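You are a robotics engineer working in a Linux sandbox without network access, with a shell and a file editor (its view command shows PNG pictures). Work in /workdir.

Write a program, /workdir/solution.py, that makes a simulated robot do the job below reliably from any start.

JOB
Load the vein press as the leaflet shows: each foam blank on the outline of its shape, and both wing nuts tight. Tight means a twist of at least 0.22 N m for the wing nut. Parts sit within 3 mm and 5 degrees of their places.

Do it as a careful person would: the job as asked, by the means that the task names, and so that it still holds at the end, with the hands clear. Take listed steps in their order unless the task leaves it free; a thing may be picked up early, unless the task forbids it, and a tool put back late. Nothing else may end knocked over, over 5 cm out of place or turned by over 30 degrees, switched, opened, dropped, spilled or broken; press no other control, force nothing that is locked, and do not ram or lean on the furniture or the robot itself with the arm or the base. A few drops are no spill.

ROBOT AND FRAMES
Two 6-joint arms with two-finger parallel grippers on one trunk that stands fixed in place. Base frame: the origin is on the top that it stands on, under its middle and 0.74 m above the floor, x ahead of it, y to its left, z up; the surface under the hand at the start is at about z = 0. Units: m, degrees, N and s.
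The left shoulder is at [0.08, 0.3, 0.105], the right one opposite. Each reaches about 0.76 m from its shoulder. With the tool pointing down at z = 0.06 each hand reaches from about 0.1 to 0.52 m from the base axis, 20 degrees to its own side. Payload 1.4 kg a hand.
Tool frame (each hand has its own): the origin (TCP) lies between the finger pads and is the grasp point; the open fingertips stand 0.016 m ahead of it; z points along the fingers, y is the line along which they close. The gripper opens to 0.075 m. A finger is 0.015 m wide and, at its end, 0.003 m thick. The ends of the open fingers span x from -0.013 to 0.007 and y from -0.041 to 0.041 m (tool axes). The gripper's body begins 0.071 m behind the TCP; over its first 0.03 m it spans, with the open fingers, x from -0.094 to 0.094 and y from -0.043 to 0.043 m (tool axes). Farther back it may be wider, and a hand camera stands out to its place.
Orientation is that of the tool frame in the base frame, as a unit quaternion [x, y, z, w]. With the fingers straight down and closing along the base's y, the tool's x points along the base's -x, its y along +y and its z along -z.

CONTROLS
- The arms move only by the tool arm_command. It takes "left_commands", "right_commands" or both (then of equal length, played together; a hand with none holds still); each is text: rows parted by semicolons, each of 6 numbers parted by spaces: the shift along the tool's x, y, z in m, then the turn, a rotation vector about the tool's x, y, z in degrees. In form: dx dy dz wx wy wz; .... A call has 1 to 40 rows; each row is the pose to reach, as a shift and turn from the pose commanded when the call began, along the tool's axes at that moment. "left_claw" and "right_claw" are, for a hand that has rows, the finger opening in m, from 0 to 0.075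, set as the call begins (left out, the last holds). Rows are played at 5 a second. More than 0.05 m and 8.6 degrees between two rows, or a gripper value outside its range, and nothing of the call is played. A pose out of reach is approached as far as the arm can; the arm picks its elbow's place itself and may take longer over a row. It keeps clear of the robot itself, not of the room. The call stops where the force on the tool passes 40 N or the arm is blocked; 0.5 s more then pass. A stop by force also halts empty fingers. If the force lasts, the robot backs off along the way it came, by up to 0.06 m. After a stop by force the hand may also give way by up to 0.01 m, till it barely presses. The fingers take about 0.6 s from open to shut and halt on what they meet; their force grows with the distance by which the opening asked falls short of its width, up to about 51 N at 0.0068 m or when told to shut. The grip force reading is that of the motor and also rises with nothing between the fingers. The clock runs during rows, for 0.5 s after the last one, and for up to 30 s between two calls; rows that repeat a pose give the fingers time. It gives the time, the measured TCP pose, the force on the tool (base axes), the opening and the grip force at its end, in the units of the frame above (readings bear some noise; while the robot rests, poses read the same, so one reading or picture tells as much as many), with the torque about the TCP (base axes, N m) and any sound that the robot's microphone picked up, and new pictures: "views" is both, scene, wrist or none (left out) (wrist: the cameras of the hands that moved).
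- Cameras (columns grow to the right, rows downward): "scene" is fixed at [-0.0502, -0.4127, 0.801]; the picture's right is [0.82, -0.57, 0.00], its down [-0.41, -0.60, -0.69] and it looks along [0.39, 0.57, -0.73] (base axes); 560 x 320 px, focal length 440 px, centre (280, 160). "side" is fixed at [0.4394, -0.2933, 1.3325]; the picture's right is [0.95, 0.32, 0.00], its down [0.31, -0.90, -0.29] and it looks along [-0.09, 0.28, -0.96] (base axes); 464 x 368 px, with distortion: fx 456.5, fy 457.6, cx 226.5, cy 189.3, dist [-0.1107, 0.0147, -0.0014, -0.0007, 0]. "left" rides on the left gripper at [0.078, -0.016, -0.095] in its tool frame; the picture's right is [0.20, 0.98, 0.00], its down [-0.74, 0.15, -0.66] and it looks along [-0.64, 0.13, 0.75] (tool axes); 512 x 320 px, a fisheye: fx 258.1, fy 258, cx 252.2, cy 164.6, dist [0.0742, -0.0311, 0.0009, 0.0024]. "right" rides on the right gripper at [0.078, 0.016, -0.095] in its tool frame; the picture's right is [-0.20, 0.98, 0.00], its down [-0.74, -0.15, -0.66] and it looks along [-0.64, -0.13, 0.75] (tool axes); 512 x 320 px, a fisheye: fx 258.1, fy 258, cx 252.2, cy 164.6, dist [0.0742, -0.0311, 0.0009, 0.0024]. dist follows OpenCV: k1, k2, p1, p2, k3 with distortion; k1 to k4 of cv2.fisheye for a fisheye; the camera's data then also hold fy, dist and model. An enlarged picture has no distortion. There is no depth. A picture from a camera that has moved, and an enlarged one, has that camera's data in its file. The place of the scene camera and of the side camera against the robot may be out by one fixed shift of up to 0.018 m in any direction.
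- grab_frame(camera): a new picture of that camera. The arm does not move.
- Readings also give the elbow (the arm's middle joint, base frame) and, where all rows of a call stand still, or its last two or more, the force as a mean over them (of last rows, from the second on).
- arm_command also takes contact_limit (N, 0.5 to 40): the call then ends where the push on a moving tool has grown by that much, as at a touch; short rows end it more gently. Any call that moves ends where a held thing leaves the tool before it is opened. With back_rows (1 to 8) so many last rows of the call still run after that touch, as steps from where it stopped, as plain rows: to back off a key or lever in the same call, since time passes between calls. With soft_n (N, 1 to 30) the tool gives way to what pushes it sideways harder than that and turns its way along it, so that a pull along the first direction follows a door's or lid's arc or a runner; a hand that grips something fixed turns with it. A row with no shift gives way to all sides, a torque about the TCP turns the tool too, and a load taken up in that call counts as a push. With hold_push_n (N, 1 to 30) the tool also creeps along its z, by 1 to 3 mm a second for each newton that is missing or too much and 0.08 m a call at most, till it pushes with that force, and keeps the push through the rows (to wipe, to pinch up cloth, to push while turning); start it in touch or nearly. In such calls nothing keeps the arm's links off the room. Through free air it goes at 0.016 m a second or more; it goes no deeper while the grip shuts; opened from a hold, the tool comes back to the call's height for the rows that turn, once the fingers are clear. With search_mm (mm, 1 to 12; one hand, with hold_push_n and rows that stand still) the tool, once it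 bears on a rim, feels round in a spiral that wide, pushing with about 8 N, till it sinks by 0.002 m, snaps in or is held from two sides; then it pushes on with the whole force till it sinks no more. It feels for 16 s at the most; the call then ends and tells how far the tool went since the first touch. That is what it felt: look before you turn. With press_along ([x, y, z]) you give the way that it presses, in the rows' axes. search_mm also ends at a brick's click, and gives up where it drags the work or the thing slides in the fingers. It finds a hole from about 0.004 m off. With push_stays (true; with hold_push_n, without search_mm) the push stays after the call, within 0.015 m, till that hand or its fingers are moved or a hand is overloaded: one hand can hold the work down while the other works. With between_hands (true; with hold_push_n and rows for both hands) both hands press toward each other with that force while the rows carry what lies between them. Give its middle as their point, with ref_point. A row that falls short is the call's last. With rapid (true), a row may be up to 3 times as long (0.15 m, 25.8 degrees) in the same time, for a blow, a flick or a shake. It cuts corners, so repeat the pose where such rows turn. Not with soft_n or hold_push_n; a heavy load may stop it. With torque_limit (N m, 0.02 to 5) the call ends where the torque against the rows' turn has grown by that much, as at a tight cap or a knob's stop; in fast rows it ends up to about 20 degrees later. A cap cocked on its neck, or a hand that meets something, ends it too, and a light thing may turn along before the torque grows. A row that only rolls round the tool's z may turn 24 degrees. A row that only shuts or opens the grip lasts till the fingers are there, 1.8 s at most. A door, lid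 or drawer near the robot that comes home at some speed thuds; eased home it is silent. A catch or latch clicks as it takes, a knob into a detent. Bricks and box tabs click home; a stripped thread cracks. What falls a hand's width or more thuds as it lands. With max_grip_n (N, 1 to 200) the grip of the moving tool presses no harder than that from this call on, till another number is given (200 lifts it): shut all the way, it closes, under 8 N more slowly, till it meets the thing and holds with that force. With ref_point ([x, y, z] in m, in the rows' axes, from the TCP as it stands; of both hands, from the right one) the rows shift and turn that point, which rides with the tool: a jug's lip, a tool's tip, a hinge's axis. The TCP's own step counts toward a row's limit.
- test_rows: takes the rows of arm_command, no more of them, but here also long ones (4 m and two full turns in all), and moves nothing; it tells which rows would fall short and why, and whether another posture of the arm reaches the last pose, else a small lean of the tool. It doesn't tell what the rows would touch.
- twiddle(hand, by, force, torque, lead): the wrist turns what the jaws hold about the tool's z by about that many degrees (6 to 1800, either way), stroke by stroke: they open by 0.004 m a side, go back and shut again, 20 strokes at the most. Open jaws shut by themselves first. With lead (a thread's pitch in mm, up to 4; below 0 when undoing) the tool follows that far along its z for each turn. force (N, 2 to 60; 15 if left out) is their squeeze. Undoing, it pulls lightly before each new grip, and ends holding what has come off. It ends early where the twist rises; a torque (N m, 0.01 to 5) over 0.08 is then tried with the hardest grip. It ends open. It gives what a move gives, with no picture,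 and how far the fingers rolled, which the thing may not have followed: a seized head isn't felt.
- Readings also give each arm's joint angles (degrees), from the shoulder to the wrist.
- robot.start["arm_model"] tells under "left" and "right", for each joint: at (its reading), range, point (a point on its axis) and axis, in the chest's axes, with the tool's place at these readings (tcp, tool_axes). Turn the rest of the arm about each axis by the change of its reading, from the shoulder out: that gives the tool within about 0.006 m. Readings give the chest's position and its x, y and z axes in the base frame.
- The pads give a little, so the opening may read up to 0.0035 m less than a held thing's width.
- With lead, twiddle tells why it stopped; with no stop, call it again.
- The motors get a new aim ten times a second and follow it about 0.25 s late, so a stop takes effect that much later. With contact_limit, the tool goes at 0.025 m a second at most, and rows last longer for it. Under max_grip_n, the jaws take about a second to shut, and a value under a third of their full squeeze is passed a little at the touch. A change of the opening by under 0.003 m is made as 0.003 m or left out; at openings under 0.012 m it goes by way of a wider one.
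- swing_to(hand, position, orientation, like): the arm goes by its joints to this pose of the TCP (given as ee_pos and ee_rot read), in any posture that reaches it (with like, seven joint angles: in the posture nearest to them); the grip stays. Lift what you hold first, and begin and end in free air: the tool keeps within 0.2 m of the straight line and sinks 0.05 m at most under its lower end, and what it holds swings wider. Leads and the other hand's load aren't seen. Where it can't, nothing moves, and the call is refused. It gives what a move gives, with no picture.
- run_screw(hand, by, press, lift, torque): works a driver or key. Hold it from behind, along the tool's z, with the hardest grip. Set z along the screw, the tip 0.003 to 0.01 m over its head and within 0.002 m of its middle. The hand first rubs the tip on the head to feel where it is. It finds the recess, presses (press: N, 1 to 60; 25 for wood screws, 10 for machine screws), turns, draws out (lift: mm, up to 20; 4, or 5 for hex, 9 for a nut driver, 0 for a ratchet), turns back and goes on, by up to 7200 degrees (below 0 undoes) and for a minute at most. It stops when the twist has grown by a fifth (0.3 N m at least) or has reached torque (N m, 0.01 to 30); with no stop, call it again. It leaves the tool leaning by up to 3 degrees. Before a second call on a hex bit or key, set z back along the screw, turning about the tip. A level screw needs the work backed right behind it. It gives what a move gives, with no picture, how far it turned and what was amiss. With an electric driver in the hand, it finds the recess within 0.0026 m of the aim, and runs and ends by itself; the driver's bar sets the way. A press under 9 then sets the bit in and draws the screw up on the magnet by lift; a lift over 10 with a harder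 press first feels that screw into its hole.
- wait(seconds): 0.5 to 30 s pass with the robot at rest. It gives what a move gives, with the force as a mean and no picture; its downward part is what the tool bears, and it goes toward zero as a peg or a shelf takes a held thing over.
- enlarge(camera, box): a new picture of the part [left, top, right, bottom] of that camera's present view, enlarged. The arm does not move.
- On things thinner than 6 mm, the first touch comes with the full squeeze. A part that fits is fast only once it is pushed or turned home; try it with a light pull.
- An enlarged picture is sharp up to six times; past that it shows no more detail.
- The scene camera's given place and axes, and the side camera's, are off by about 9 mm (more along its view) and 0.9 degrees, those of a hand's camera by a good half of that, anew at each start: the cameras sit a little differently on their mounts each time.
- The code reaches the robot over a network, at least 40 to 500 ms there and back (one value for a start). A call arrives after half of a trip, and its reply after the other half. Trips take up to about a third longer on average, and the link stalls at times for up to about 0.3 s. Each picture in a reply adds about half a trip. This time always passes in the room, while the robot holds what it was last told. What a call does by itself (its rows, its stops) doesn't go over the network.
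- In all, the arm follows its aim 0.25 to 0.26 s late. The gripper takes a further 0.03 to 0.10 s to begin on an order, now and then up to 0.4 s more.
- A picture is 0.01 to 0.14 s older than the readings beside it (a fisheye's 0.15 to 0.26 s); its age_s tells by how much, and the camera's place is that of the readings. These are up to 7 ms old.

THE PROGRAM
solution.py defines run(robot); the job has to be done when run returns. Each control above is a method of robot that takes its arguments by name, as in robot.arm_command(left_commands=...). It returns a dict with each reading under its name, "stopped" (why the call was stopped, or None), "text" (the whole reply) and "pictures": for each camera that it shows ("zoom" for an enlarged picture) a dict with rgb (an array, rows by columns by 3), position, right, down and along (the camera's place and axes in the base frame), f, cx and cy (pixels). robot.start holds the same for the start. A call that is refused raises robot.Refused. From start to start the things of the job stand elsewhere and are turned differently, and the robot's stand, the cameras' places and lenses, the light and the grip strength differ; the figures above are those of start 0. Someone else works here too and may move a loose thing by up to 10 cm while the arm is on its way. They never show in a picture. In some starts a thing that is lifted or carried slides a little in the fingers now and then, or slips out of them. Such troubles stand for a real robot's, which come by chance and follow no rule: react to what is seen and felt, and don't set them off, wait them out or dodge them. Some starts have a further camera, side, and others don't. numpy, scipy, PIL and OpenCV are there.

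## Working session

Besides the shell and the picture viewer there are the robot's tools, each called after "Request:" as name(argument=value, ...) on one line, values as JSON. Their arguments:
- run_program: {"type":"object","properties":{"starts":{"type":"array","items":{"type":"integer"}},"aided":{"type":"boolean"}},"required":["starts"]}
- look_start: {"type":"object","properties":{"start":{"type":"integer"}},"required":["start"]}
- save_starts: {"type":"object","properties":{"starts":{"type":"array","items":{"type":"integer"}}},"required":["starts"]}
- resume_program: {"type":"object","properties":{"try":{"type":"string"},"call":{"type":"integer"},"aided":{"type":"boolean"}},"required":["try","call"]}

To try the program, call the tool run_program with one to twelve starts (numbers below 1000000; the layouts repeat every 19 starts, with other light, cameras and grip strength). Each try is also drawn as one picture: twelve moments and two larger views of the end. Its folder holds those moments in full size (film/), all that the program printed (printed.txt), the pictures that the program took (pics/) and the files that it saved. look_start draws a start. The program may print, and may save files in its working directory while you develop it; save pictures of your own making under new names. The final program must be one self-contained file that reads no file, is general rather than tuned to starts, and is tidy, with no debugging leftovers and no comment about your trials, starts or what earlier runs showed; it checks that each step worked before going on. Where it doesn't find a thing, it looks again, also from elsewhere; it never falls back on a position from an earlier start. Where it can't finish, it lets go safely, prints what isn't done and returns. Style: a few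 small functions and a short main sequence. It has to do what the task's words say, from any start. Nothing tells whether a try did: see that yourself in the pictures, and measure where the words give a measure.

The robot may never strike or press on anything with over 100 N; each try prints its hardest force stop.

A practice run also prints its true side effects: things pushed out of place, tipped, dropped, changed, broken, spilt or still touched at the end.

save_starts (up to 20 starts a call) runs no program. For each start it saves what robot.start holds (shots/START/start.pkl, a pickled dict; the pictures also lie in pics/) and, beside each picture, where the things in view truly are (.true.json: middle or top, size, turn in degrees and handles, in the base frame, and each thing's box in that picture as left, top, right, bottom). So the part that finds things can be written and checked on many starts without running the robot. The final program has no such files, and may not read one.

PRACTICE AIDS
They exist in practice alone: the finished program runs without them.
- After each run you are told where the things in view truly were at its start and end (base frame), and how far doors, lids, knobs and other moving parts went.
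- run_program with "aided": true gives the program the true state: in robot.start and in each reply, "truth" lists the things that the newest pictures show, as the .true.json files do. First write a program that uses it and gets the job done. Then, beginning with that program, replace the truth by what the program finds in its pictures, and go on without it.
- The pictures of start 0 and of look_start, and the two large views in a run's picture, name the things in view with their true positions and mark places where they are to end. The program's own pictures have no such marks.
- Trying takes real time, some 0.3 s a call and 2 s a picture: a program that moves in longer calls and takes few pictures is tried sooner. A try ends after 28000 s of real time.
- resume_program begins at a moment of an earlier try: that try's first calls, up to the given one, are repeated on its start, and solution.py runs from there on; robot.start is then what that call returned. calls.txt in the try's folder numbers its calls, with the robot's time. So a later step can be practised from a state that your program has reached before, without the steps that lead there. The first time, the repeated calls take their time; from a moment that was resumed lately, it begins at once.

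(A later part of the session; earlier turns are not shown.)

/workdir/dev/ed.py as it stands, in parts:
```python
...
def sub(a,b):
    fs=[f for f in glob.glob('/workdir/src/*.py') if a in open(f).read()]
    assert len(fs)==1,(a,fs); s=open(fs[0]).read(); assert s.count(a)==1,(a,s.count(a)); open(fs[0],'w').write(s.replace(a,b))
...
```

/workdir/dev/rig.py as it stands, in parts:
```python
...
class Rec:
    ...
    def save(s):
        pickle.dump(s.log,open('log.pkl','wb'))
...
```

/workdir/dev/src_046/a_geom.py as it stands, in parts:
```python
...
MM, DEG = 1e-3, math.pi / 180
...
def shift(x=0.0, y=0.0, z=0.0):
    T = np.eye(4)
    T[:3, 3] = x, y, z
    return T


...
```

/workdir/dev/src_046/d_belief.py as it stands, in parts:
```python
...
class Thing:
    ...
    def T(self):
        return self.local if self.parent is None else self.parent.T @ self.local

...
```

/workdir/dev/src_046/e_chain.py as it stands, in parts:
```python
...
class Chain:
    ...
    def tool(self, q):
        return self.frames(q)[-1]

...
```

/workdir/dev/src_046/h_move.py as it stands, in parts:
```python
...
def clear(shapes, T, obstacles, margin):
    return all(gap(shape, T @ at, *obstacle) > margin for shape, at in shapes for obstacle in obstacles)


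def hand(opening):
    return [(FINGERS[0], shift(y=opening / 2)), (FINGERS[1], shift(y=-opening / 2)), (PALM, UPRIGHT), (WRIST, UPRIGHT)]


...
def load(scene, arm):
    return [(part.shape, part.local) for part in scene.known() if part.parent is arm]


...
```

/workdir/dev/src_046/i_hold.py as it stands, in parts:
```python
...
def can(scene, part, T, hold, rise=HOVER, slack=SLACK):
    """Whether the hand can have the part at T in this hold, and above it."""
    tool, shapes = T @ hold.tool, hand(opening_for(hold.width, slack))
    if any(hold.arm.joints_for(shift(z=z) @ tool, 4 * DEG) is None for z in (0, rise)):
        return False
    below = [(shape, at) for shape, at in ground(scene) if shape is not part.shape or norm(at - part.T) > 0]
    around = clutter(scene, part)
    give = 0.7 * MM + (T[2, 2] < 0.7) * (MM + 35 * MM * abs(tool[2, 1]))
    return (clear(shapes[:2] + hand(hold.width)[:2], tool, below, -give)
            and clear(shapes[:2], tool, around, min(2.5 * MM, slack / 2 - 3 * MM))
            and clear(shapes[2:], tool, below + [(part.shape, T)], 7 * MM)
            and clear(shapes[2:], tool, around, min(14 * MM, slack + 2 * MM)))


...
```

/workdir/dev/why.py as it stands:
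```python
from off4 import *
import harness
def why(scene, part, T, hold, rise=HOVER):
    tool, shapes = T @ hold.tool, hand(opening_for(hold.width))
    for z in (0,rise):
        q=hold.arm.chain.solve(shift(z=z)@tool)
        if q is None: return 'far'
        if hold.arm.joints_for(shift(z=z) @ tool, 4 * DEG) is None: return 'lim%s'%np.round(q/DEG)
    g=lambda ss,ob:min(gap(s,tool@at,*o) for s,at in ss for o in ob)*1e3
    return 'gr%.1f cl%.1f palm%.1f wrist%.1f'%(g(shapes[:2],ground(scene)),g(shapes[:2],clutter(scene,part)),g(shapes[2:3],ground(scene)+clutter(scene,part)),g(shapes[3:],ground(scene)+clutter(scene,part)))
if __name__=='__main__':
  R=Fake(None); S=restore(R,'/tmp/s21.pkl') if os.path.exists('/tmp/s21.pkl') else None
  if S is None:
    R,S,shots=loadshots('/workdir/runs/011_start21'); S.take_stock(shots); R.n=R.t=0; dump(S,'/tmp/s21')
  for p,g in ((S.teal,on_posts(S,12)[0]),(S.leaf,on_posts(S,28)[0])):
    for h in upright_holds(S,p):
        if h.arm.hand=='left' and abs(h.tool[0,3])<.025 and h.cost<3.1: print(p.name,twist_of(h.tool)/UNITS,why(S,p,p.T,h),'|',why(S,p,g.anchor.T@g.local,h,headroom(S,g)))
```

View /workdir/runs/047_start55/film.png

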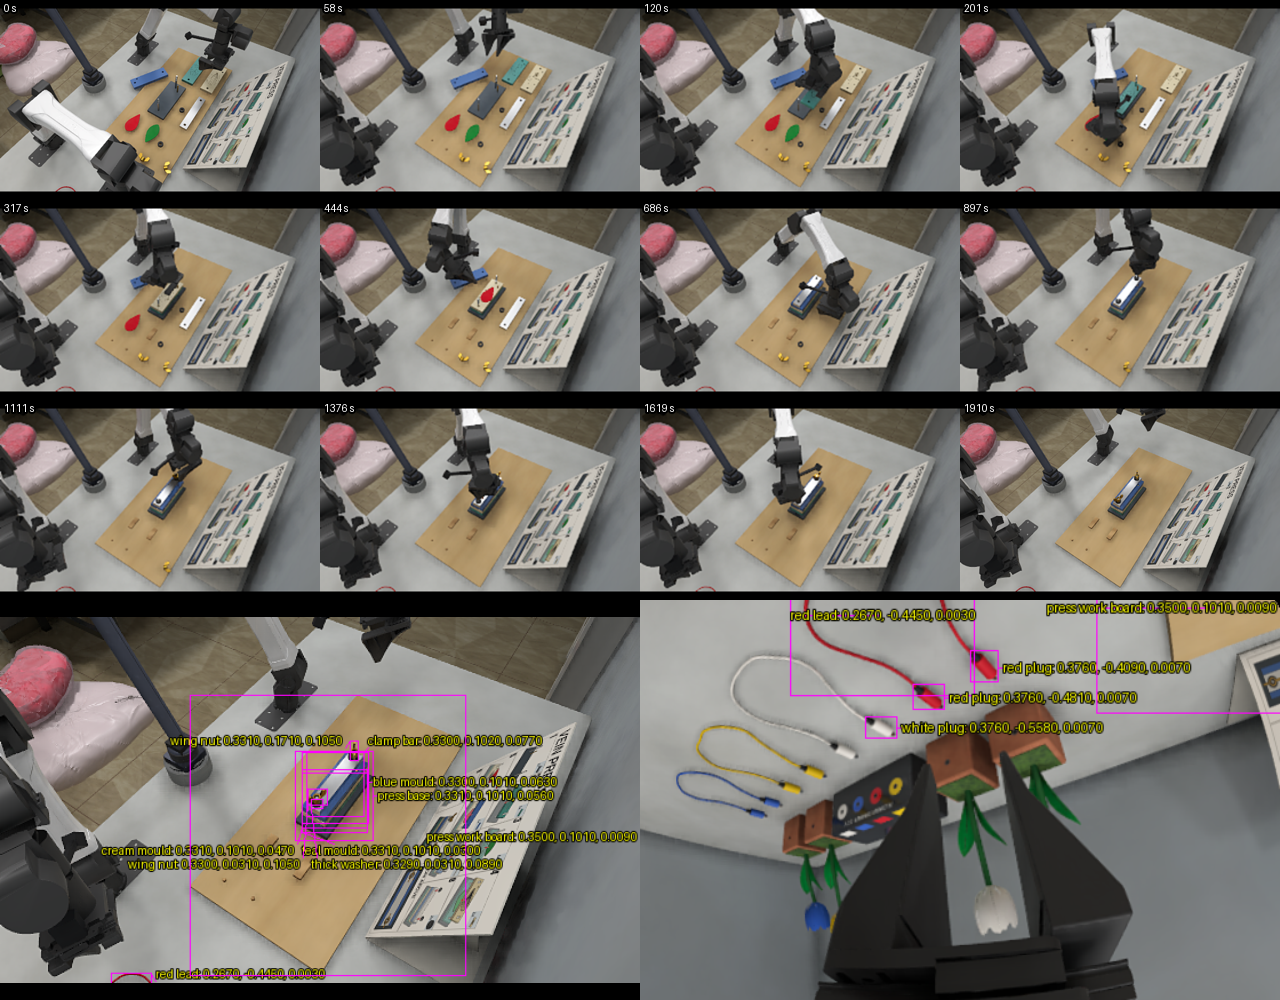

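```bash
cd /workdir && grep -n "" runs/047_start55/calls.txt | sed -n 75,135p | cut -c1-110; ls runs/047_start55/pics | grep png | sed -n 30,75p | tr '\n' ' '; python3 - <<'E'
import json
for t in json.load(open('shots/0/pics/000_scene.true.json')) if True else []:
    print(t) if isinstance(t,dict) and ('leaf blank' in t.get('name','') or 'petal' in t.get('name','') or 'teal' in t.get('name','')) else None
E
```

```text
75:75 177.8 s enlarge
76:76 181.7 s arm_command
77:77 184.8 s arm_command
78:78 185.1 s enlarge
79:79 188.7 s arm_command
80:80 191.9 s arm_command
81:81 195.0 s arm_command
82:82 198.2 s arm_command
83:83 201.5 s arm_command
84:84 204.9 s arm_command
85:85 206.8 s arm_command
86:86 207.1 s enlarge
87:87 210.1 s arm_command
88:88 213.3 s arm_command
89:89 213.6 s grab_frame
90:90 214.0 s enlarge
91:91 214.5 s enlarge
92:92 214.9 s enlarge
93:93 219.7 s arm_command
94:94 219.9 s enlarge
95:95 220.3 s enlarge
96:96 220.8 s enlarge
97:97 224.2 s arm_command
98:98 227.4 s arm_command
99:99 230.6 s arm_command
100:100 233.8 s arm_command
101:101 234.1 s enlarge
102:102 234.5 s enlarge
103:103 235.0 s enlarge
104:104 237.5 s arm_command
105:105 239.5 s arm_command
106:106 239.8 s grab_frame
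107:107 240.3 s enlarge
108:108 240.7 s enlarge
109:109 241.2 s enlarge
110:110 244.6 s arm_command
111:111 244.9 s grab_frame
112:112 245.3 s enlarge
113:113 245.8 s enlarge
114:114 249.5 s arm_command
115:115 249.8 s enlarge
116:116 250.2 s enlarge
117:117 253.8 s arm_command
118:118 256.9 s arm_command
119:119 259.4 s arm_command
120:120 261.1 s arm_command
121:121 261.4 s enlarge
122:122 261.9 s enlarge
123:123 265.8 s arm_command
124:124 269.0 s arm_command
125:125 272.2 s arm_command
126:126 272.5 s grab_frame
127:127 272.9 s enlarge
128:128 273.4 s enlarge
129:129 273.8 s enlarge
130:130 274.3 s enlarge
131:131 279.3 s arm_command
132:132 282.5 s arm_command
133:133 282.8 s enlarge
134:134 283.2 s enlarge
135:135 283.7 s enlarge
073_zoom.png 074_zoom.png 075_zoom.png 076_zoom.png 089_left.png 090_zoom.png 091_zoom.png 094_left.png 095_zoom.png 098_zoom.png 108_zoom.png 112_left.png 113_zoom.png 114_zoom.png 115_zoom.png 117_zoom.png 118_zoom.png 119_zoom.png 125_zoom.png 126_zoom.png 127_zoom.png 131_left.png 132_zoom.png 133_zoom.png 134_zoom.png 136_left.png 137_zoom.png 138_zoom.png 140_zoom.png 141_zoom.png 147_zoom.png 148_zoom.png 153_left.png 154_zoom.png 155_zoom.png 156_zoom.png 157_zoom.png 160_zoom.png 161_zoom.png 163_zoom.png 164_zoom.png 176_left.png 177_zoom.png 178_zoom.png 181_left.png 182_zoom.png 
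```

```bash
cd /workdir && cat dev/mont.py | head -20; python3 - <<'E'
from PIL import Image
import glob
fs=['runs/047_start55/pics/%s.png'%n for n in '127_zoom 131_left 132_zoom 133_zoom 134_zoom 153_left'.split()]
ims=[Image.open(f).convert('RGB') for f in fs]
print([i.size for i in ims])
W=Image.new('RGB',(1560,1040))
for k,i in enumerate(ims):
    i.thumbnail((520,520)); W.paste(i,(k%3*520,k//3*520))
W.save('/tmp/v.png')
E
python3 - <<'E'
import json,glob
f=sorted(glob.glob('/workdir/shots/0/pics/*scene*.true.json'))[0]
d=json.load(open(f))
for t in (d if isinstance(d,list) else d.get('things',d)):
    if any(k in t['name'] for k in ('blank','teal')): print(t)
E
```

```text
import sys
from PIL import Image, ImageDraw
def mont(files,out,cols=3,scale=1):
    ims=[Image.open(f).convert('RGB') for f in files]
    if scale!=1: ims=[i.resize((int(i.width*scale),int(i.height*scale)),Image.LANCZOS) for i in ims]
    w=max(i.width for i in ims);h=max(i.height for i in ims)
    W=Image.new('RGB',(w*min(cols,len(ims)),h*((len(ims)+cols-1)//cols)))
    for k,(i,f) in enumerate(zip(ims,files)):
        ImageDraw.Draw(i).text((3,3),f.split('/')[-1][:-4],fill='yellow')
        W.paste(i,(w*(k%cols),h*(k//cols)))
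    W.save(out)
if __name__=='__main__':
    mont(sys.argv[3:],'/tmp/v.png',int(sys.argv[1]),float(sys.argv[2]))
[(512, 512), (512, 320), (512, 512), (512, 512), (512, 512), (512, 320)]
{'name': 'teal mould', 'centre': [0.355, 0.315, 0.016], 'size': [0.17, 0.056, 0.014], 'yaw': -90.0, 'tilt': 0, 'foot_top_z': [0.009, 0.023], 'box': [233, 110, 286, 159]}
{'name': 'foam leaf blank', 'centre': [0.363, -0.071, 0.019], 'size': [0.088, 0.044, 0.003], 'yaw': -90.0, 'tilt': 0, 'foot_top_z': [0.017, 0.02], 'box': [346, 219, 377, 249]}
{'name': 'foam petal blank', 'centre': [0.275, -0.07, 0.019], 'size': [0.088, 0.048, 0.003], 'yaw': -90.0, 'tilt': 0, 'foot_top_z': [0.017, 0.02], 'box': [314, 239, 346, 273]}
```

View /tmp/v.png

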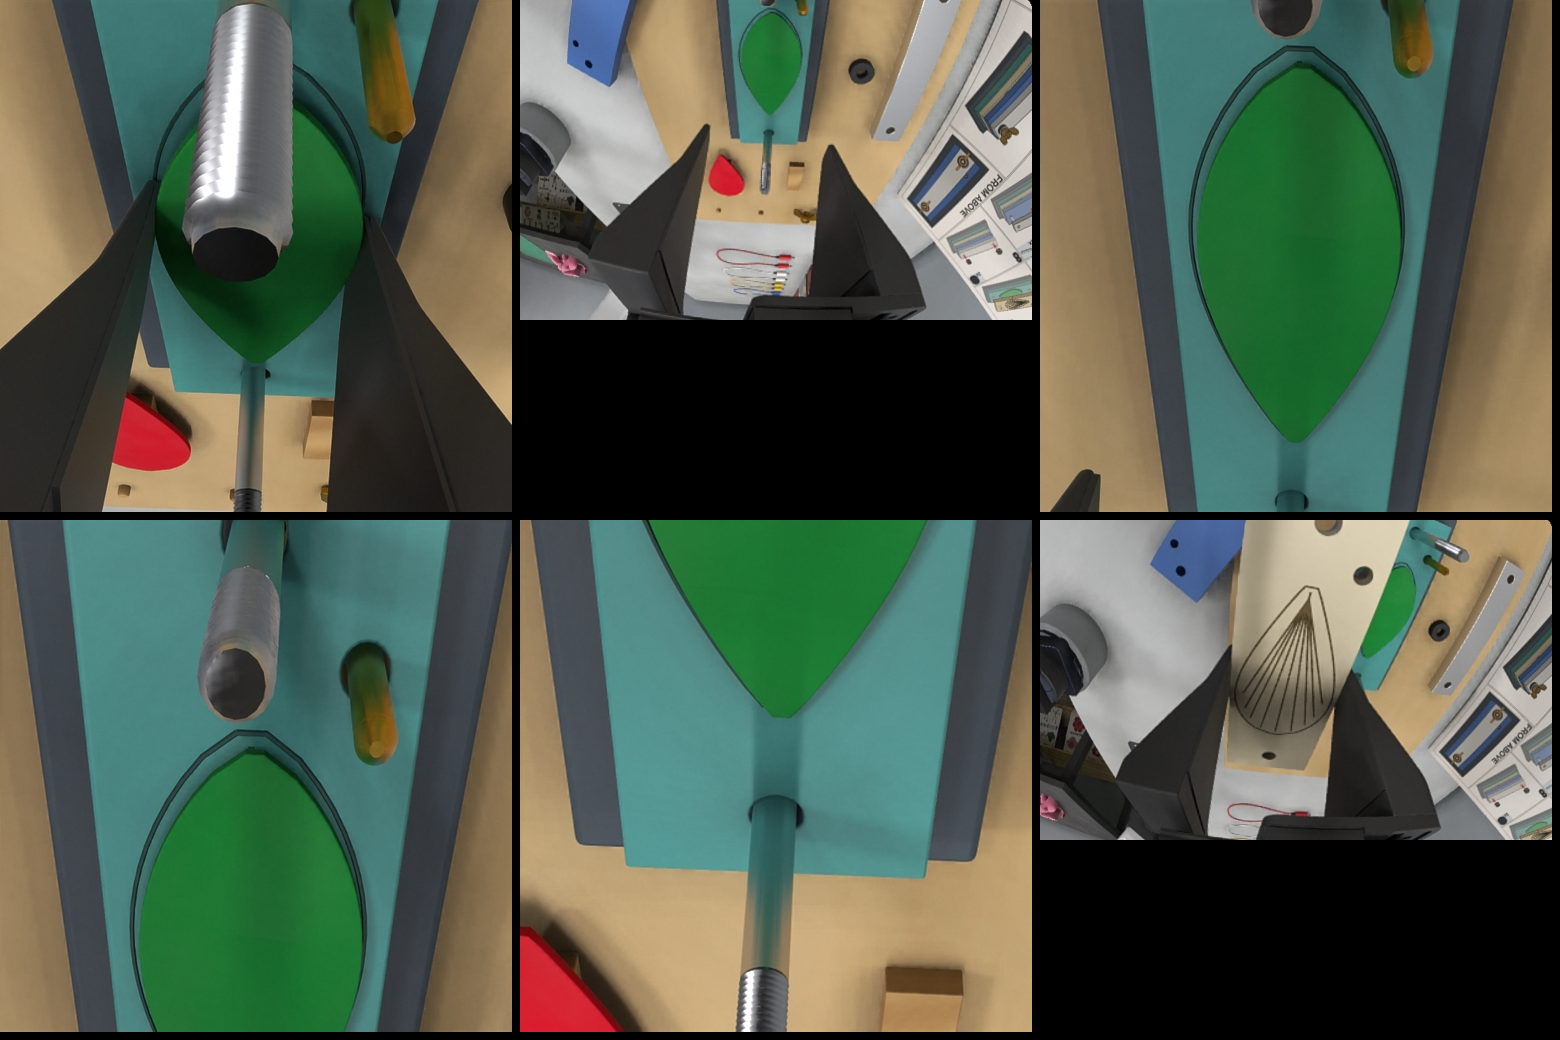

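```bash
cd /workdir && cp solution.py dev/solution_047.py && cat > solution.py <<'E'
def run(robot):
    for cam in ("scene","left"):
        r=robot.grab_frame(camera=cam)
        for t in r["truth"]:
            if any(k in t["name"] for k in ("leaf blank","teal","base")): print(cam,t)
E
```

```text
(no output)
```

Request:
resume_program(try="047_start55", call=109, aided=true)

```text
start 55: the program ran to its end; ended at 242 s after 2 calls; force stops 0; side effects: none; picture: runs/048_start55/film.png
truly, at the start (base frame, m): press base middle [0.33, 0.1, 0.056], turned -90.0 degrees; teal mould middle [0.355, 0.315, 0.016], turned -90.0 degrees; foam leaf blank middle [0.363, -0.071, 0.019], turned -90.0 degrees; cream mould middle [0.45, 0.315, 0.016], turned -90.0 degrees; foam petal blank middle [0.275, -0.07, 0.019], turned -90.0 degrees; blue mould middle [0.195, 0.158, 0.015], turned 57.0 degrees; clamp bar middle [0.455, 0.1, 0.016], turned -90.0 degrees; thick washer middle [0.417, -0.089, 0.014], turned -177.0 degrees; thick washer middle [0.409, 0.089, 0.014], turned -25.0 degrees; wing nut middle [0.395, -0.169, 0.018], turned -179.0 degrees; wing nut middle [0.486, -0.153, 0.018], turned 130.0 degrees; red plug middle [0.376, -0.409, 0.007], turned -90.0 degrees; red plug middle [0.376, -0.481, 0.007], turned -90.0 degrees; press work board middle [0.35, 0.1, 0.009], turned -90.0 degrees; red lead middle [0.267, -0.445, 0.003]; white plug middle [0.376, -0.558, 0.007], turned -90.0 degrees
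truly, at the end (base frame, m): press base middle [0.33, 0.1, 0.056], turned -90.0 degrees; teal mould middle [0.33, 0.1, 0.03], turned -90.0 degrees; foam leaf blank middle [0.329, 0.098, 0.039], turned -90.0 degrees; cream mould middle [0.45, 0.315, 0.016], turned -90.0 degrees; foam petal blank middle [0.275, -0.07, 0.019], turned -90.0 degrees; blue mould middle [0.195, 0.158, 0.015], turned 57.0 degrees; clamp bar middle [0.455, 0.1, 0.016], turned -90.0 degrees; thick washer middle [0.417, -0.089, 0.014], turned -177.0 degrees; thick washer middle [0.409, 0.089, 0.014], turned -25.0 degrees; wing nut middle [0.393, -0.169, 0.017], turned -178.0 degrees; wing nut middle [0.484, -0.151, 0.017], turned 130.0 degrees; press work board middle [0.35, 0.1, 0.009], turned -90.0 degrees; red lead middle [0.267, -0.445, 0.003]; red plug middle [0.376, -0.409, 0.007], turned -90.0 degrees; red plug middle [0.376, -0.481, 0.007], turned -90.0 degrees; vein press leaflet middle [0.624, 0.09, 0.133], turned -89.0 degrees
scene {'name': 'press base', 'centre': [0.33, 0.1, 0.056], 'size': [0.19, 0.08, 0.094], 'yaw': -90.0, 'tilt': 0, 'foot_top_z': [0.009, 0.103]}
scene {'name': 'teal mould', 'centre': [0.33, 0.1, 0.03], 'size': [0.17, 0.056, 0.014], 'yaw': -90.0, 'tilt': 0, 'foot_top_z': [0.023, 0.037]}
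scene {'name': 'foam leaf blank', 'centre': [0.329, 0.098, 0.039], 'size': [0.088, 0.044, 0.003], 'yaw': -90.0, 'tilt': 0, 'foot_top_z': [0.037, 0.04]}
left {'name': 'press base', 'centre': [0.33, 0.1, 0.056], 'size': [0.19, 0.08, 0.094], 'yaw': -90.0, 'tilt': 0, 'foot_top_z': [0.009, 0.103]}
left {'name': 'teal mould', 'centre': [0.33, 0.1, 0.03], 'size': [0.17, 0.056, 0.014], 'yaw': -90.0, 'tilt': 0, 'foot_top_z': [0.023, 0.037]}
left {'name': 'foam leaf blank', 'centre': [0.329, 0.098, 0.039], 'size': [0.088, 0.044, 0.003], 'yaw': -90.0, 'tilt': 0, 'foot_top_z': [0.037, 0.04]}
```

```bash
cd /workdir && cat > solution.py <<'E'
def run(robot):
    r=robot.grab_frame(camera="scene")
E
```

```text
(no output)
```

Request:
resume_program(try="047_start55", call=165)

```text
start 55: the program ran to its end; ended at 349 s after 1 calls; force stops 0; side effects: press petal is still touched; picture: runs/049_start55/film.png
truly, at the start (base frame, m): press base middle [0.33, 0.1, 0.056], turned -90.0 degrees; teal mould middle [0.355, 0.315, 0.016], turned -90.0 degrees; foam leaf blank middle [0.363, -0.071, 0.019], turned -90.0 degrees; cream mould middle [0.45, 0.315, 0.016], turned -90.0 degrees; foam petal blank middle [0.275, -0.07, 0.019], turned -90.0 degrees; blue mould middle [0.195, 0.158, 0.015], turned 57.0 degrees; clamp bar middle [0.455, 0.1, 0.016], turned -90.0 degrees; thick washer middle [0.417, -0.089, 0.014], turned -177.0 degrees; thick washer middle [0.409, 0.089, 0.014], turned -25.0 degrees; wing nut middle [0.395, -0.169, 0.018], turned -179.0 degrees; wing nut middle [0.486, -0.153, 0.018], turned 130.0 degrees; red plug middle [0.376, -0.409, 0.007], turned -90.0 degrees; red plug middle [0.376, -0.481, 0.007], turned -90.0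 degrees; press work board middle [0.35, 0.1, 0.009], turned -90.0 degrees; red lead middle [0.267, -0.445, 0.003]; white plug middle [0.376, -0.558, 0.007], turned -90.0 degrees
truly, at the end (base frame, m): press base middle [0.33, 0.1, 0.056], turned -90.0 degrees; teal mould middle [0.33, 0.1, 0.03], turned -90.0 degrees; foam leaf blank middle [0.329, 0.098, 0.039], turned -90.0 degrees; cream mould middle [0.33, 0.101, 0.047], turned -90.0 degrees; foam petal blank middle [0.328, 0.099, 0.128], turned -91.0 degrees; blue mould middle [0.195, 0.158, 0.015], turned 57.0 degrees; clamp bar middle [0.455, 0.1, 0.016], turned -90.0 degrees; thick washer middle [0.417, -0.089, 0.014], turned -177.0 degrees; thick washer middle [0.409, 0.089, 0.014], turned -25.0 degrees; wing nut middle [0.393, -0.169, 0.017], turned -178.0 degrees; wing nut middle [0.484, -0.151, 0.017], turned 130.0 degrees; press work board middle [0.35, 0.1, 0.009], turned -90.0 degrees; red lead middle [0.267, -0.445, 0.003]; red plug middle [0.376, -0.409, 0.007], turned -90.0 degrees; red plug middle [0.376, -0.481, 0.007], turned -90.0 degrees; white plug middle [0.376, -0.558, 0.007], turned -90.0 degrees
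```

Request:
resume_program(try="047_start55", call=400)

```text
start 55: the program ran to its end; ended at 782 s after 1 calls; force stops 0; side effects: press washer is still touched; picture: runs/050_start55/film.png
truly, at the start (base frame, m): press base middle [0.33, 0.1, 0.056], turned -90.0 degrees; teal mould middle [0.355, 0.315, 0.016], turned -90.0 degrees; foam leaf blank middle [0.363, -0.071, 0.019], turned -90.0 degrees; cream mould middle [0.45, 0.315, 0.016], turned -90.0 degrees; foam petal blank middle [0.275, -0.07, 0.019], turned -90.0 degrees; blue mould middle [0.195, 0.158, 0.015], turned 57.0 degrees; clamp bar middle [0.455, 0.1, 0.016], turned -90.0 degrees; thick washer middle [0.417, -0.089, 0.014], turned -177.0 degrees; thick washer middle [0.409, 0.089, 0.014], turned -25.0 degrees; wing nut middle [0.395, -0.169, 0.018], turned -179.0 degrees; wing nut middle [0.486, -0.153, 0.018], turned 130.0 degrees; red plug middle [0.376, -0.409, 0.007], turned -90.0 degrees; red plug middle [0.376, -0.481, 0.007], turned -90.0 degrees; press work board middle [0.35, 0.1, 0.009], turned -90.0 degrees; red lead middle [0.267, -0.445, 0.003]; white plug middle [0.376, -0.558, 0.007], turned -90.0 degrees
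truly, at the end (base frame, m): press base middle [0.33, 0.1, 0.056], turned -90.0 degrees; teal mould middle [0.33, 0.1, 0.03], turned -90.0 degrees; cream mould middle [0.331, 0.101, 0.047], turned -90.0 degrees; foam petal blank middle [0.331, 0.101, 0.055], turned -91.0 degrees; blue mould middle [0.331, 0.1, 0.064], turned -90.0 degrees; clamp bar middle [0.33, 0.101, 0.078], turned -90.0 degrees; thick washer middle [0.329, 0.031, 0.11], turned 176.0 degrees; thick washer middle [0.33, 0.17, 0.089], turned -114.0 degrees; wing nut middle [0.393, -0.169, 0.017], turned -178.0 degrees; wing nut middle [0.484, -0.151, 0.017], turned 130.0 degrees; press work board middle [0.35, 0.1, 0.009], turned -90.0 degrees; red lead middle [0.267, -0.445, 0.003]; red plug middle [0.376, -0.409, 0.007], turned -90.0 degrees; red plug middle [0.376, -0.481, 0.007], turned -90.0 degrees; white plug middle [0.376, -0.558, 0.007], turned -90.0 degrees; vein press leaflet middle [0.624, 0.09, 0.133], turned -89.0 degrees
```

```bash
cd /workdir && cat dev/f.sh; awk '/#69[0-9] /{p=1} /#73[0-9] /{p=0} p' runs/045_start22/log.txt | cut -c1-200 | head -60; grep -n "fingers do not get round" -B6 runs/046_start31/log.txt runs/046_start29/log.txt | cut -c1-200
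```

```text
f () 
{ 
    awk -v a="$2" -v b="$3" '{ if (match($0,/#[ ]?[0-9]+/)) {n=substr($0,RSTART+1,RLENGTH-1)+0} if (n>=a && n<=b) print }' runs/$1/log.txt | grep -v "settle\|checkpoint" | cut -c1-150
}
   #696 r zoom wing nut q0.94 moved [-0.4  0.3 -0.2  0.1  0.7  0.7] err [ 0.4 -1.2 -0.6  0.2]
      settle 3.2 [0.8]
   #698 r zoom wing nut q0.94 moved [ 0.  -0.1 -0.1  0.7 -0.   0.1] err [ 0.4 -1.2 -0.6  0.2]
      settle 1.0 [4.2 4.8 5.3 5.2 4.7 4.9]
TROUBLE the fingers do not get round the wing nut
== checkpoint trouble705 call 705 t 1502.0
   #711 l zoom wing nut q0.90 moved [ 0.3  0.2  1.6  0.   0.4 -0.1] err [-1.3 -1.   0.7  0.1]
   #714 l wide press base q0.56 moved [-0. -0. -0.  0.  0.  0.] err [ 0. -0.  0.  0.]
   #715 l zoom wing nut q0.82 moved [ 0.4 -0.1 -0.1 -0.   0.1 -0.1] err [-0.6 -1.6  0.4  0.1]
plan wing nut right 2.6666666666666665 [ 94.8 -94.8  48.3   0.    8.6  22.7] board
   #719 r zoom wing nut q0.97 moved [-0.3  0.2  0.1  0.1  0.7  0.8] err [ 0.9 -0.7 -0.7 -0. ]
      settle 3.2 [11.3  4.2  1.7]
   #723 r zoom wing nut q0.93 moved [ 0.1 -0.   0.  -0.6  0.5 -0.3] err [ 0.9 -0.8 -0.6 -0.1]
      settle 1.0 [4.  4.7 5.  5.  5.  5.2]
TROUBLE the fingers do not get round the wing nut
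== checkpoint trouble730 call 730 t 1566.4
runs/046_start31/log.txt-306-plan wing nut right 1.6666666666666667 [ 98.9 -98.9  44.    0.    8.1  24.5] board
runs/046_start31/log.txt-307-   #378 r wide wing nut q0.46 moved [-0. -0. -0.  0.  0.  0.] err [-1.2 -2.7 -1.8  2.1]
runs/046_start31/log.txt-308-   #379 r zoom wing nut q0.95 moved [-0.2  0.2 -0.1 -0.   0.2  0.3] err [-3.4 -2.1 -1.2 -0.9]
runs/046_start31/log.txt-309-      settle 3.2 [1.]
runs/046_start31/log.txt-310-   #381 r zoom wing nut q0.92 moved [ 0.1  0.1 -0.1  0.1  0.1  0.1] err [-3.5 -2.2 -1.1 -0.7]
runs/046_start31/log.txt-311-      settle 1.0 [5.  5.5 5.7 5.2 5.  4.9]
runs/046_start31/log.txt:312:TROUBLE the fingers do not get round the wing nut
--
runs/046_start31/log.txt-321-plan wing nut right 2.466666666666667 [ 98.9 -98.9  44.    0.    8.1  24.5] board
runs/046_start31/log.txt-322-   #399 r wide wing nut q0.46 moved [ 0. -0.  0.  0.  0.  0.] err [ 0.7 -1.8 -1.8  2.4]
runs/046_start31/log.txt-323-   #400 r zoom wing nut q0.96 moved [ 0.1  0.4 -0.2 -0.1  0.4  0.6] err [-1.2 -1.4 -1.  -0.2]
runs/046_start31/log.txt-324-      settle 3.2 [15.6  7.6  3.6  2.6]
runs/046_start31/log.txt-325-   #405 r zoom wing nut q0.90 moved [ 0.1 -0.1  0.   0.7 -0.1 -0.1] err [-1.2 -1.4 -1.  -0.2]
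runs/046_start31/log.txt-326-      settle 1.0 [4.4 4.8 4.9 4.9 4.9 4.9]
runs/046_start31/log.txt:327:TROUBLE the fingers do not get round the wing nut
--
runs/046_start29/log.txt-247-plan washer left 1.5 [-163.1  -59.4  -21.5   -3.5   -2.9   18.5] press base
runs/046_start29/log.txt-248-   #308 l wide wing nut q0.56 moved [ 0. -0. -0. -0.  0.  0.] err [-0.5 -1.4 -0.8 -0.8]
runs/046_start29/log.txt-249-   #309 l zoom washer q1.00 moved [ 0.  -0.   0.4  0.1  0.1  0.5] err [ 0.5 -0.2 -1.2  8.9]
runs/046_start29/log.txt-250-      settle 3.2 [8.3 3.1]
runs/046_start29/log.txt-251-   #312 l zoom washer q1.00 moved [-0.  -0.1 -1.9  0.9  1.1  1.1] err [ 0.5 -0.2 -1.1  2.6]
runs/046_start29/log.txt-252-      settle 1.0 [1.5 1.5 1.4 0.2]
runs/046_start29/log.txt:253:TROUBLE the fingers do not get round the washer
```

```bash
cd /workdir && ls runs/045_start22/ov | awk -F. '$1>=690 && $1<=775' | tr '\n' ' '; ls runs/046_start31/ov | awk -F. '$1>=375 && $1<=450' | tr '\n' ' '; python3 dev/mont.py 3 1 runs/045_start22/ov/0698.jpg runs/045_start22/ov/0723.jpg runs/045_start22/ov/0770.jpg runs/046_start31/ov/0378.jpg runs/046_start31/ov/0381.jpg runs/046_start31/ov/0405.jpg; . dev/f.sh; f 046_start31 405 470
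```

```text
0695.jpg 0696.jpg 0698.jpg 0710.jpg 0711.jpg 0714.jpg 0715.jpg 0718.jpg 0719.jpg 0723.jpg 0735.jpg 0736.jpg 0739.jpg 0740.jpg 0743.jpg 0744.jpg 0748.jpg 0760.jpg 0761.jpg 0764.jpg 0765.jpg 0767.jpg 0768.jpg 0770.jpg 0375.jpg 0378.jpg 0379.jpg 0381.jpg 0392.jpg 0393.jpg 0396.jpg 0397.jpg 0399.jpg 0400.jpg 0405.jpg 0416.jpg 0417.jpg 0420.jpg 0421.jpg 0423.jpg 0424.jpg 0428.jpg 0434.jpg 0437.jpg 0438.jpg 0442.jpg 0448.jpg 0449.jpg    #405 r zoom wing nut q0.90 moved [ 0.1 -0.1  0.   0.7 -0.1 -0.1] err [-1.2 -1.4 -1.  -0.2]
TROUBLE the fingers do not get round the wing nut
   #416 r wide wing nut q0.89 moved [-2.  -0.7 -2.3 -4.1 -3.   2.9] err [-5.5 -2.  -4.2 -1. ]
   #416 r wide press base q0.37 moved [-0. -0. -0. -0.  0. -0.] err [0. 0. 0. 0.]
   #416 r wide wing nut q0.48 moved [-0.  0. -0.  0. -0.  0.] err [ 1.  -1.8 -1.8  2.5]
   #417 r zoom wing nut q0.96 moved [ 0.5  0.7  0.4  0.6  2.3 -0.1] err [-0.9 -1.3 -3.6 -0.1]
   #420 r wide press base q0.39 moved [ 0.  0. -0. -0.  0.  0.] err [0. 0. 0. 0.]
   #420 r wide wing nut q0.51 moved [ 0. -0.  0.  0. -0. -0.] err [ 1.  -1.8 -1.7  2.5]
   #421 r zoom wing nut q0.92 moved [0.3 0.1 0.6 0.2 0.9 0. ] err [-1.1 -1.2 -3.6 -0. ]
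plan wing nut right 0.0 [ 89.4 -11.8 -11.8   1.7  16.5   6.5] board
   #423 r wide wing nut q0.33 moved [-0.  0.  0.  0.  0.  0.] err [ 1.  -1.8 -1.7  2.5]
   #424 r zoom wing nut q0.89 moved [-0.3 -0.   0.1 -0.   0.1  0.1] err [-0.7 -0.9 -1.3 -0. ]
   #428 r zoom wing nut q0.95 moved [ 0.  -0.2  0.   0.5 -0.1 -0.9] err [-0.7 -0.8 -1.4 -0.1]
gripped 0.0128 17.1 [ 0.4  0.  -0.1 -1.  -0.6 -1.7]
   #434 r zoom wing nut q0.90 moved [-0.4  0.2  0.7  0.   1.1 -0.3] err [-0.4 -1.8 -0.5  0.5]
   #437 r wide board q0.99 moved [ 0.1 -0.2 -0.4 -1.3 -4.3  0.6] err [-0.1 -0.4 -4.8  0.1]
   #437 r wide press base q0.43 moved [ 0. -0.  0.  0.  0.  0.] err [0. 0. 0. 0.]
   #438 r zoom wing nut q0.92 moved [ 0.  0. -0.  0.  0. -0.] err [-2.6 -1.3  0.1  0.4]
   #442 r zoom wing nut q0.99 moved [0.1 0.1 0.2 0.  0.  0. ] err [-2.7 -1.1 -0.   0.2]
   #448 r wide press base q0.58 moved [-0.  0.  0. -0.  0. -0.] err [-0.  0.  0.  0.]
   #448 r wide wing nut q0.52 moved [ 0. -0.  0.  0.  0.  0.] err [-2.2 -1.2 -2.4  2.6]
   #449 r zoom wing nut q0.99 moved [ 0.  -0.1  1.7 -0.  -0.1 -0.1] err [-1.6 -0.8  0.4 -0. ]
placed [ 0.1 -0.4  4.  -2.4  1.5 -1.3]
plan wing nut right 1.5 [ 90.7  90.7 -52.4  -0.    7.4  23.5] board
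   #451 r wide press base q0.53 moved [-0. -0. -0.  0. -0.  0.] err [-0. -0.  0.  0.]
   #451 r wide wing nut q0.25 moved [-0.  0. -0.  0. -0. -0.] err [-2.2 -1.2 -2.4  2.6]
   #452 r zoom wing nut q0.99 moved [ 0.4  0.9  0.4  0.3  0.7 -0. ] err [ 0.6  0.1 -0.6 -0.4]
   #454 r zoom wing nut q0.96 moved [-0.4  0.   0.6  0.5  1.  -0.9] err [ 0.6  0.1 -0.2 -0.3]
gripped 0.0417 15.4 [ 0.3  0.1  0.2  2.8 -0.6 -3.4]
   #464 r zoom wing nut q0.95 moved [-0.4 -0.9  0.1  1.1  0.9 -1.2] err [ 0.5 -1.   0.5  0.1]
  # 465 arm_command stopped in row 15 (right hand): the held thing left the tool; the commanded pose is now the measured one 
TROUBLE stopped in row 15 (right hand): the held thing left the tool; the commanded pose is now the measured one
   #466 r zoom wing nut q0.04 moved [-0. -0.  0.  0. -0.  0.] err [-19.8  12.9  61.   37.5]
   #469 r zoom wing nut q0.93 moved [0.1 0.3 0.1 0.2 1.8 0.1] err [-0.2 -2.9 -0.6 -0.3]
```

View /tmp/v.png

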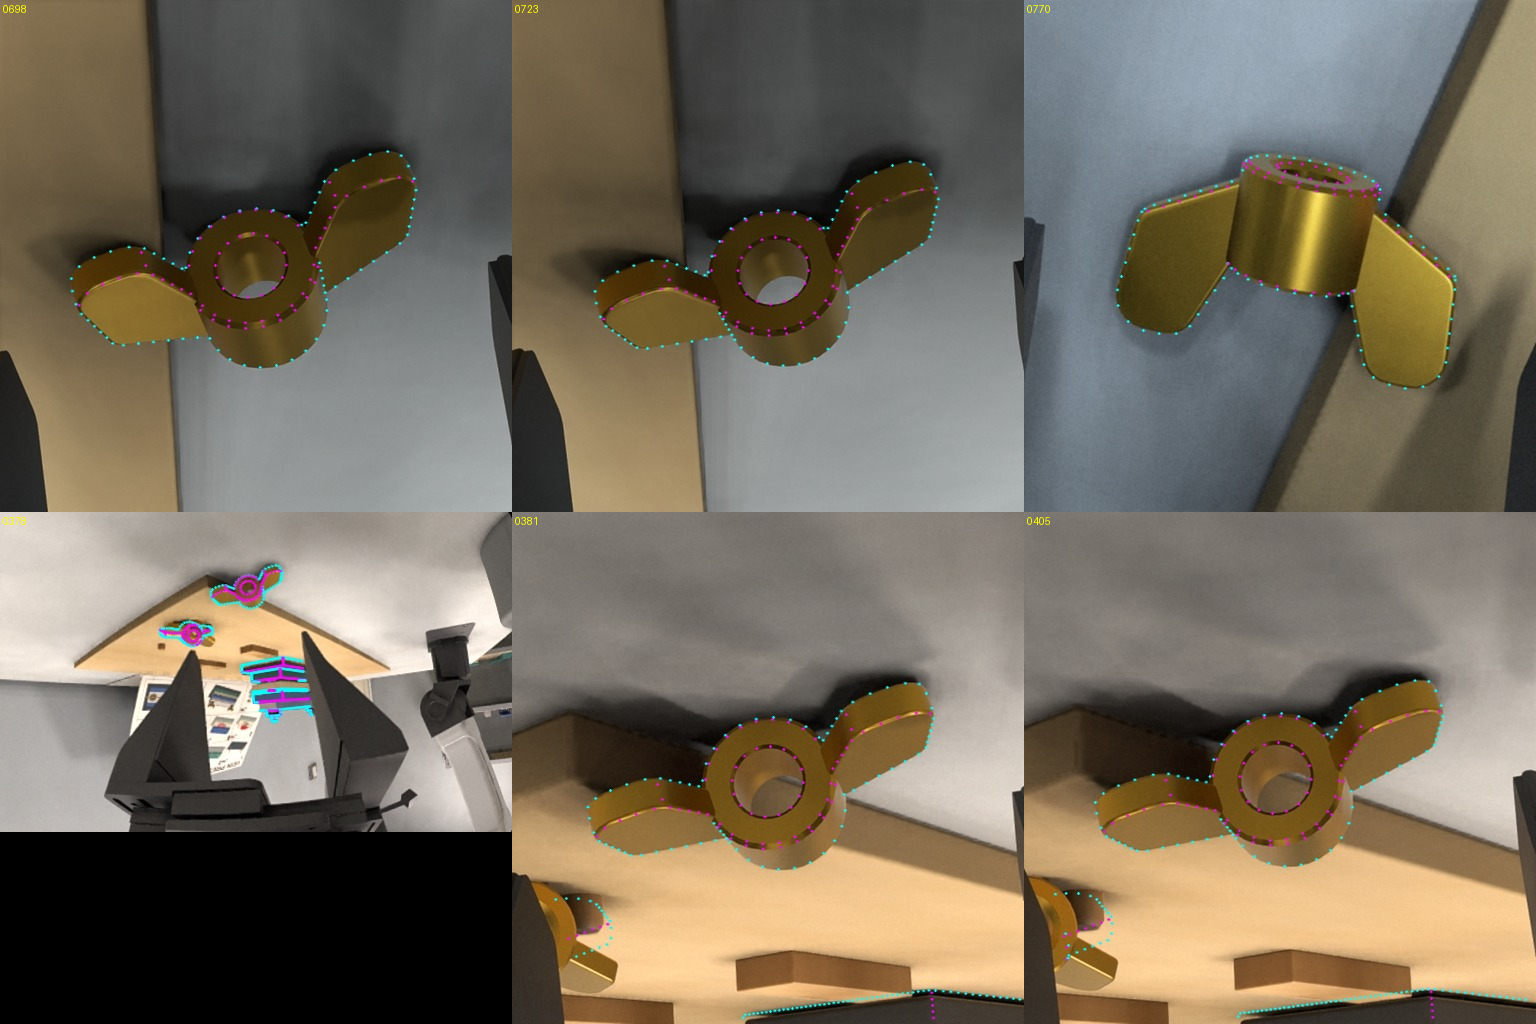

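```bash
cd /workdir/dev && cat ed.py; cat plans.py; python3 - <<'E'
from ed import *
sub('i_hold.py','''    give = 0.7 * MM + (T[2, 2] < 0.7) * (MM + 35 * MM * abs(tool[2, 1]))
    return (clear(shapes[:2] + hand(hold.width)[:2], tool, below, -give)''','''    give = shift(z=(T[2, 2] < 0.7) * (MM + 35 * MM * abs(tool[2, 1])))
    return (clear(shapes[:2] + hand(hold.width)[:2], give @ tool, below, -0.7 * MM)''')
E
grep -n "give" ../src/i_hold.py
```

```text
import glob,re
def sub(a,b):
    fs=[f for f in glob.glob('/workdir/src/*.py') if a in open(f).read()]
    assert len(fs)==1,(a,fs); s=open(fs[0]).read(); assert s.count(a)==1,(a,s.count(a)); open(fs[0],'w').write(s.replace(a,b))
def fn(name,new,indent=''):
    """replace a whole function"""
    pat=re.compile(r'^%sdef %s\(.*?(?=^%s(?:def |class |@)|^# ---|^\S|\Z)'%(indent,name,indent),re.S|re.M) if indent else re.compile(r'^def %s\(.*?\n(?=\S|\Z)'%name,re.S|re.M)
    fs=[f for f in glob.glob('/workdir/src/*.py') if re.search(r'^%sdef %s\('%(indent,name),open(f).read(),re.M)]
    assert len(fs)==1,(name,fs); s=open(fs[0]).read(); m=pat.search(s); old=m.group(0)
    tail=old[len(old.rstrip('\n')):]
    open(fs[0],'w').write(s[:m.start()]+(new.strip('\n')+tail if new.strip() else '')+s[m.end():])
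from why import *
def world(s):
    R=Fake(pickle.load(open(f'/workdir/shots/{s}/start.pkl','rb'))); S=Scene(R); th=layout(s)
    ext=json.load(open('/workdir/dev/extra.json')).get(str(s),[]) if os.path.exists('/workdir/dev/extra.json') else []
    for p in [S.board]+S.parts:
        key=p.name.split()[-1 if p.name in('press base','board') else 0]
        t=[t for t in th if key in t['name'] and 'leaflet' not in t['name'] and 'yaw' in t and (key not in('blue',) or 'mould' in t['name'])][0]; th.remove(t)
        T=Ttruth(t,p)
        if p is S.board: T[2,3]=0
        if p.shape is NUT and t['tilt']>45:
            T=shift(*t['centre'])@turn('z',t['yaw']*DEG)@turn('x',90*DEG)@shift(z=-12*MM)
            if t['centre'][2]<.012:
                c=[T@turn('z',a*DEG) for a in (17,-17)]; T=shift(z=.0005)@max(c,key=lambda T:gap(NUT,T,BOARD,S.board.T))
        elif p is not S.board and p.shape not in BLANKS: T[2,3]=.009*(t['centre'][2]>p.shape.middle[2]+.004)
        elif p.shape in BLANKS: T[2,3]=.017
        p.put(T,0,0)
    return S
def jobs(S):
    yield S.teal,on_posts(S,14)
    yield S.leaf,[Goal(S.teal,shift(z=14*MM))]
    yield S.cream,on_posts(S,31)
    yield S.petal,[Goal(S.cream,shift(z=14*MM))]
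    yield S.blue,on_posts(S,48)
    yield S.bar,on_posts(S,62,(0,),(0,180))
    for w in S.washers: yield w,on_posts(S,76,free_posts(S,S.washers),range(0,360,20))
    for w in S.nuts: yield w,on_posts(S,92.3,free_posts(S,S.nuts),range(0,360,10))
if __name__=='__main__':
  for s in map(int,sys.argv[1:]):
    S=world(s); o=[]; t0=time.time()
    for p,gs in jobs(S):
        w=p.name[:4]+':'
        for k in range(5):
            try: h,g=plan(S,p,gs)
            except Trouble: w+='FAIL'; p.put(gs[0].anchor.T@gs[0].local,0,0,S.base); break
            w+='%s%.0f%s'%(h.arm.hand[0],h.cost,'' if h.slack==SLACK else 's%d'%(h.slack*1e3)); T=g.anchor.T@g.local
            if g.anchor is S.board: p.put(settled(T),0,0); w+='>'
            else: p.put(T,0,0,S.base); break
        o.append(w)
    print(s,' '.join(o),'%.0fs'%(time.time()-t0),flush=True)
95:    give = 0.7 * MM + (T[2, 2] < 0.7) * (MM + 35 * MM * abs(tool[2, 1]))
96:    return (clear(shapes[:2] + hand(hold.width)[:2], tool, below, -give)
113:    """Whether the hand can put the part at its goal in this hold, and give a nut its first turn there."""Traceback (most recent call last):
  File "<stdin>", line 2, in <module>
TypeError: sub() takes 2 positional arguments but 3 were given
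```

```bash
cd /workdir/dev && python3 - <<'E'
from ed import *
sub('''    give = 0.7 * MM + (T[2, 2] < 0.7) * (MM + 35 * MM * abs(tool[2, 1]))
    return (clear(shapes[:2] + hand(hold.width)[:2], tool, below, -give)''','''    give = shift(z=(T[2, 2] < 0.7) * (MM + 35 * MM * abs(tool[2, 1])))
    return (clear(shapes[:2] + hand(hold.width)[:2], give @ tool, below, -0.7 * MM)''')
E
(python3 plans.py 0 1 2 3 4 5 6 7 8 9 > /tmp/p1.txt 2>&1 &) ; python3 plans.py 10 11 12 13 14 15 16 17 18 > /tmp/p2.txt 2>&1; sleep 20; cat /tmp/p1.txt /tmp/p2.txt
```

```text
0 teal:l1 leaf:l3 crea:l0 peta:l1 blue:l0 clam:l0 wash:l2 wash:l0 wing:r1>l2>l0 wing:l0>l2>l0 9s
1 teal:l1 leaf:l3 crea:l0 peta:l1 blue:l2 clam:l0 wash:r2 wash:l0 wing:r2>l0 wing:l2>l0 8s
2 teal:l1 leaf:l0 crea:l0 peta:l0 blue:l0 clam:l0 wash:l0 wash:l2 wing:r2>l0 wing:r0>r2>l0 5s
3 teal:l1 leaf:l2 crea:l0 peta:l2 blue:l0 clam:l0 wash:l0 wash:l0 wing:l2>r2>l0 wing:l2>l0 19s
4 teal:l1 leaf:l0 crea:l0 peta:l0 blue:l0 clam:l0 wash:l2 wash:l2 wing:r2>l0 wing:l0>r2>l0 5s
5 teal:l1 leaf:l3 crea:l0 peta:l1 blue:l0 clam:l0 wash:l0 wash:r2 wing:r0>l2>l0 wing:l0>l2>l0 10s
6 teal:l1 leaf:l0 crea:l0 peta:l0 blue:l0 clam:l0 wash:l0 wash:l0 wing:l2>l0 wing:l1>r2>l0 5s
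7 teal:l1 leaf:l0 crea:l0 peta:l0 blue:l1 clam:l0 wash:l0 wash:l0 wing:r0s9>l0 wing:l4>l0 19s
10 teal:l1 leaf:l3 crea:l0 peta:l1 blue:l2 clam:l0 wash:l2 wash:r2 wing:l2>l0 wing:l2>l0 7s
11 teal:l1 leaf:l3 crea:l0 peta:l1 blue:l2 clam:l0 wash:l0 wash:l0 wing:r0>l2>l0 wing:l2>l0 8s
12 teal:l1 leaf:l0 crea:l0 peta:l0 blue:l0 clam:l0 wash:l0 wash:l0 wing:r0>r2>l0 wing:l2>l0 5s
13 teal:l1 leaf:r2 crea:l1 peta:r1 blue:l1 clam:l2 wash:r0 wash:l0 wing:r2>l0 wing:r0>l2>r0 6s
14 teal:l1 leaf:l3 crea:l0 peta:l1 blue:l0 clam:l0 wash:l0 wash:l2 wing:r0>l2>l0 wing:l0>l2>l0 9s
15 teal:l1 leaf:l0 crea:l0 peta:l0 blue:l0 clam:l0 wash:l0 wash:l2 wing:l0>r2>l0 wing:r4>l0 7s
16 teal:l1 leaf:l0 crea:l0 peta:l0 blue:l0 clam:l0 wash:l0 wash:l2 wing:r2>l0 wing:r2>l0 5s
17 teal:l1 leaf:l3 crea:l0 peta:l1 blue:l0 clam:l0 wash:r2 wash:l0 wing:r2>l0 wing:r1>l2>l0 7s
18 teal:l1 leaf:l1>l3s7 crea:l0 peta:l1>l3s7 blue:l0 clam:l0 wash:l0 wash:l3 wing:r2>l0 wing:l0>r2>l0 5s
```

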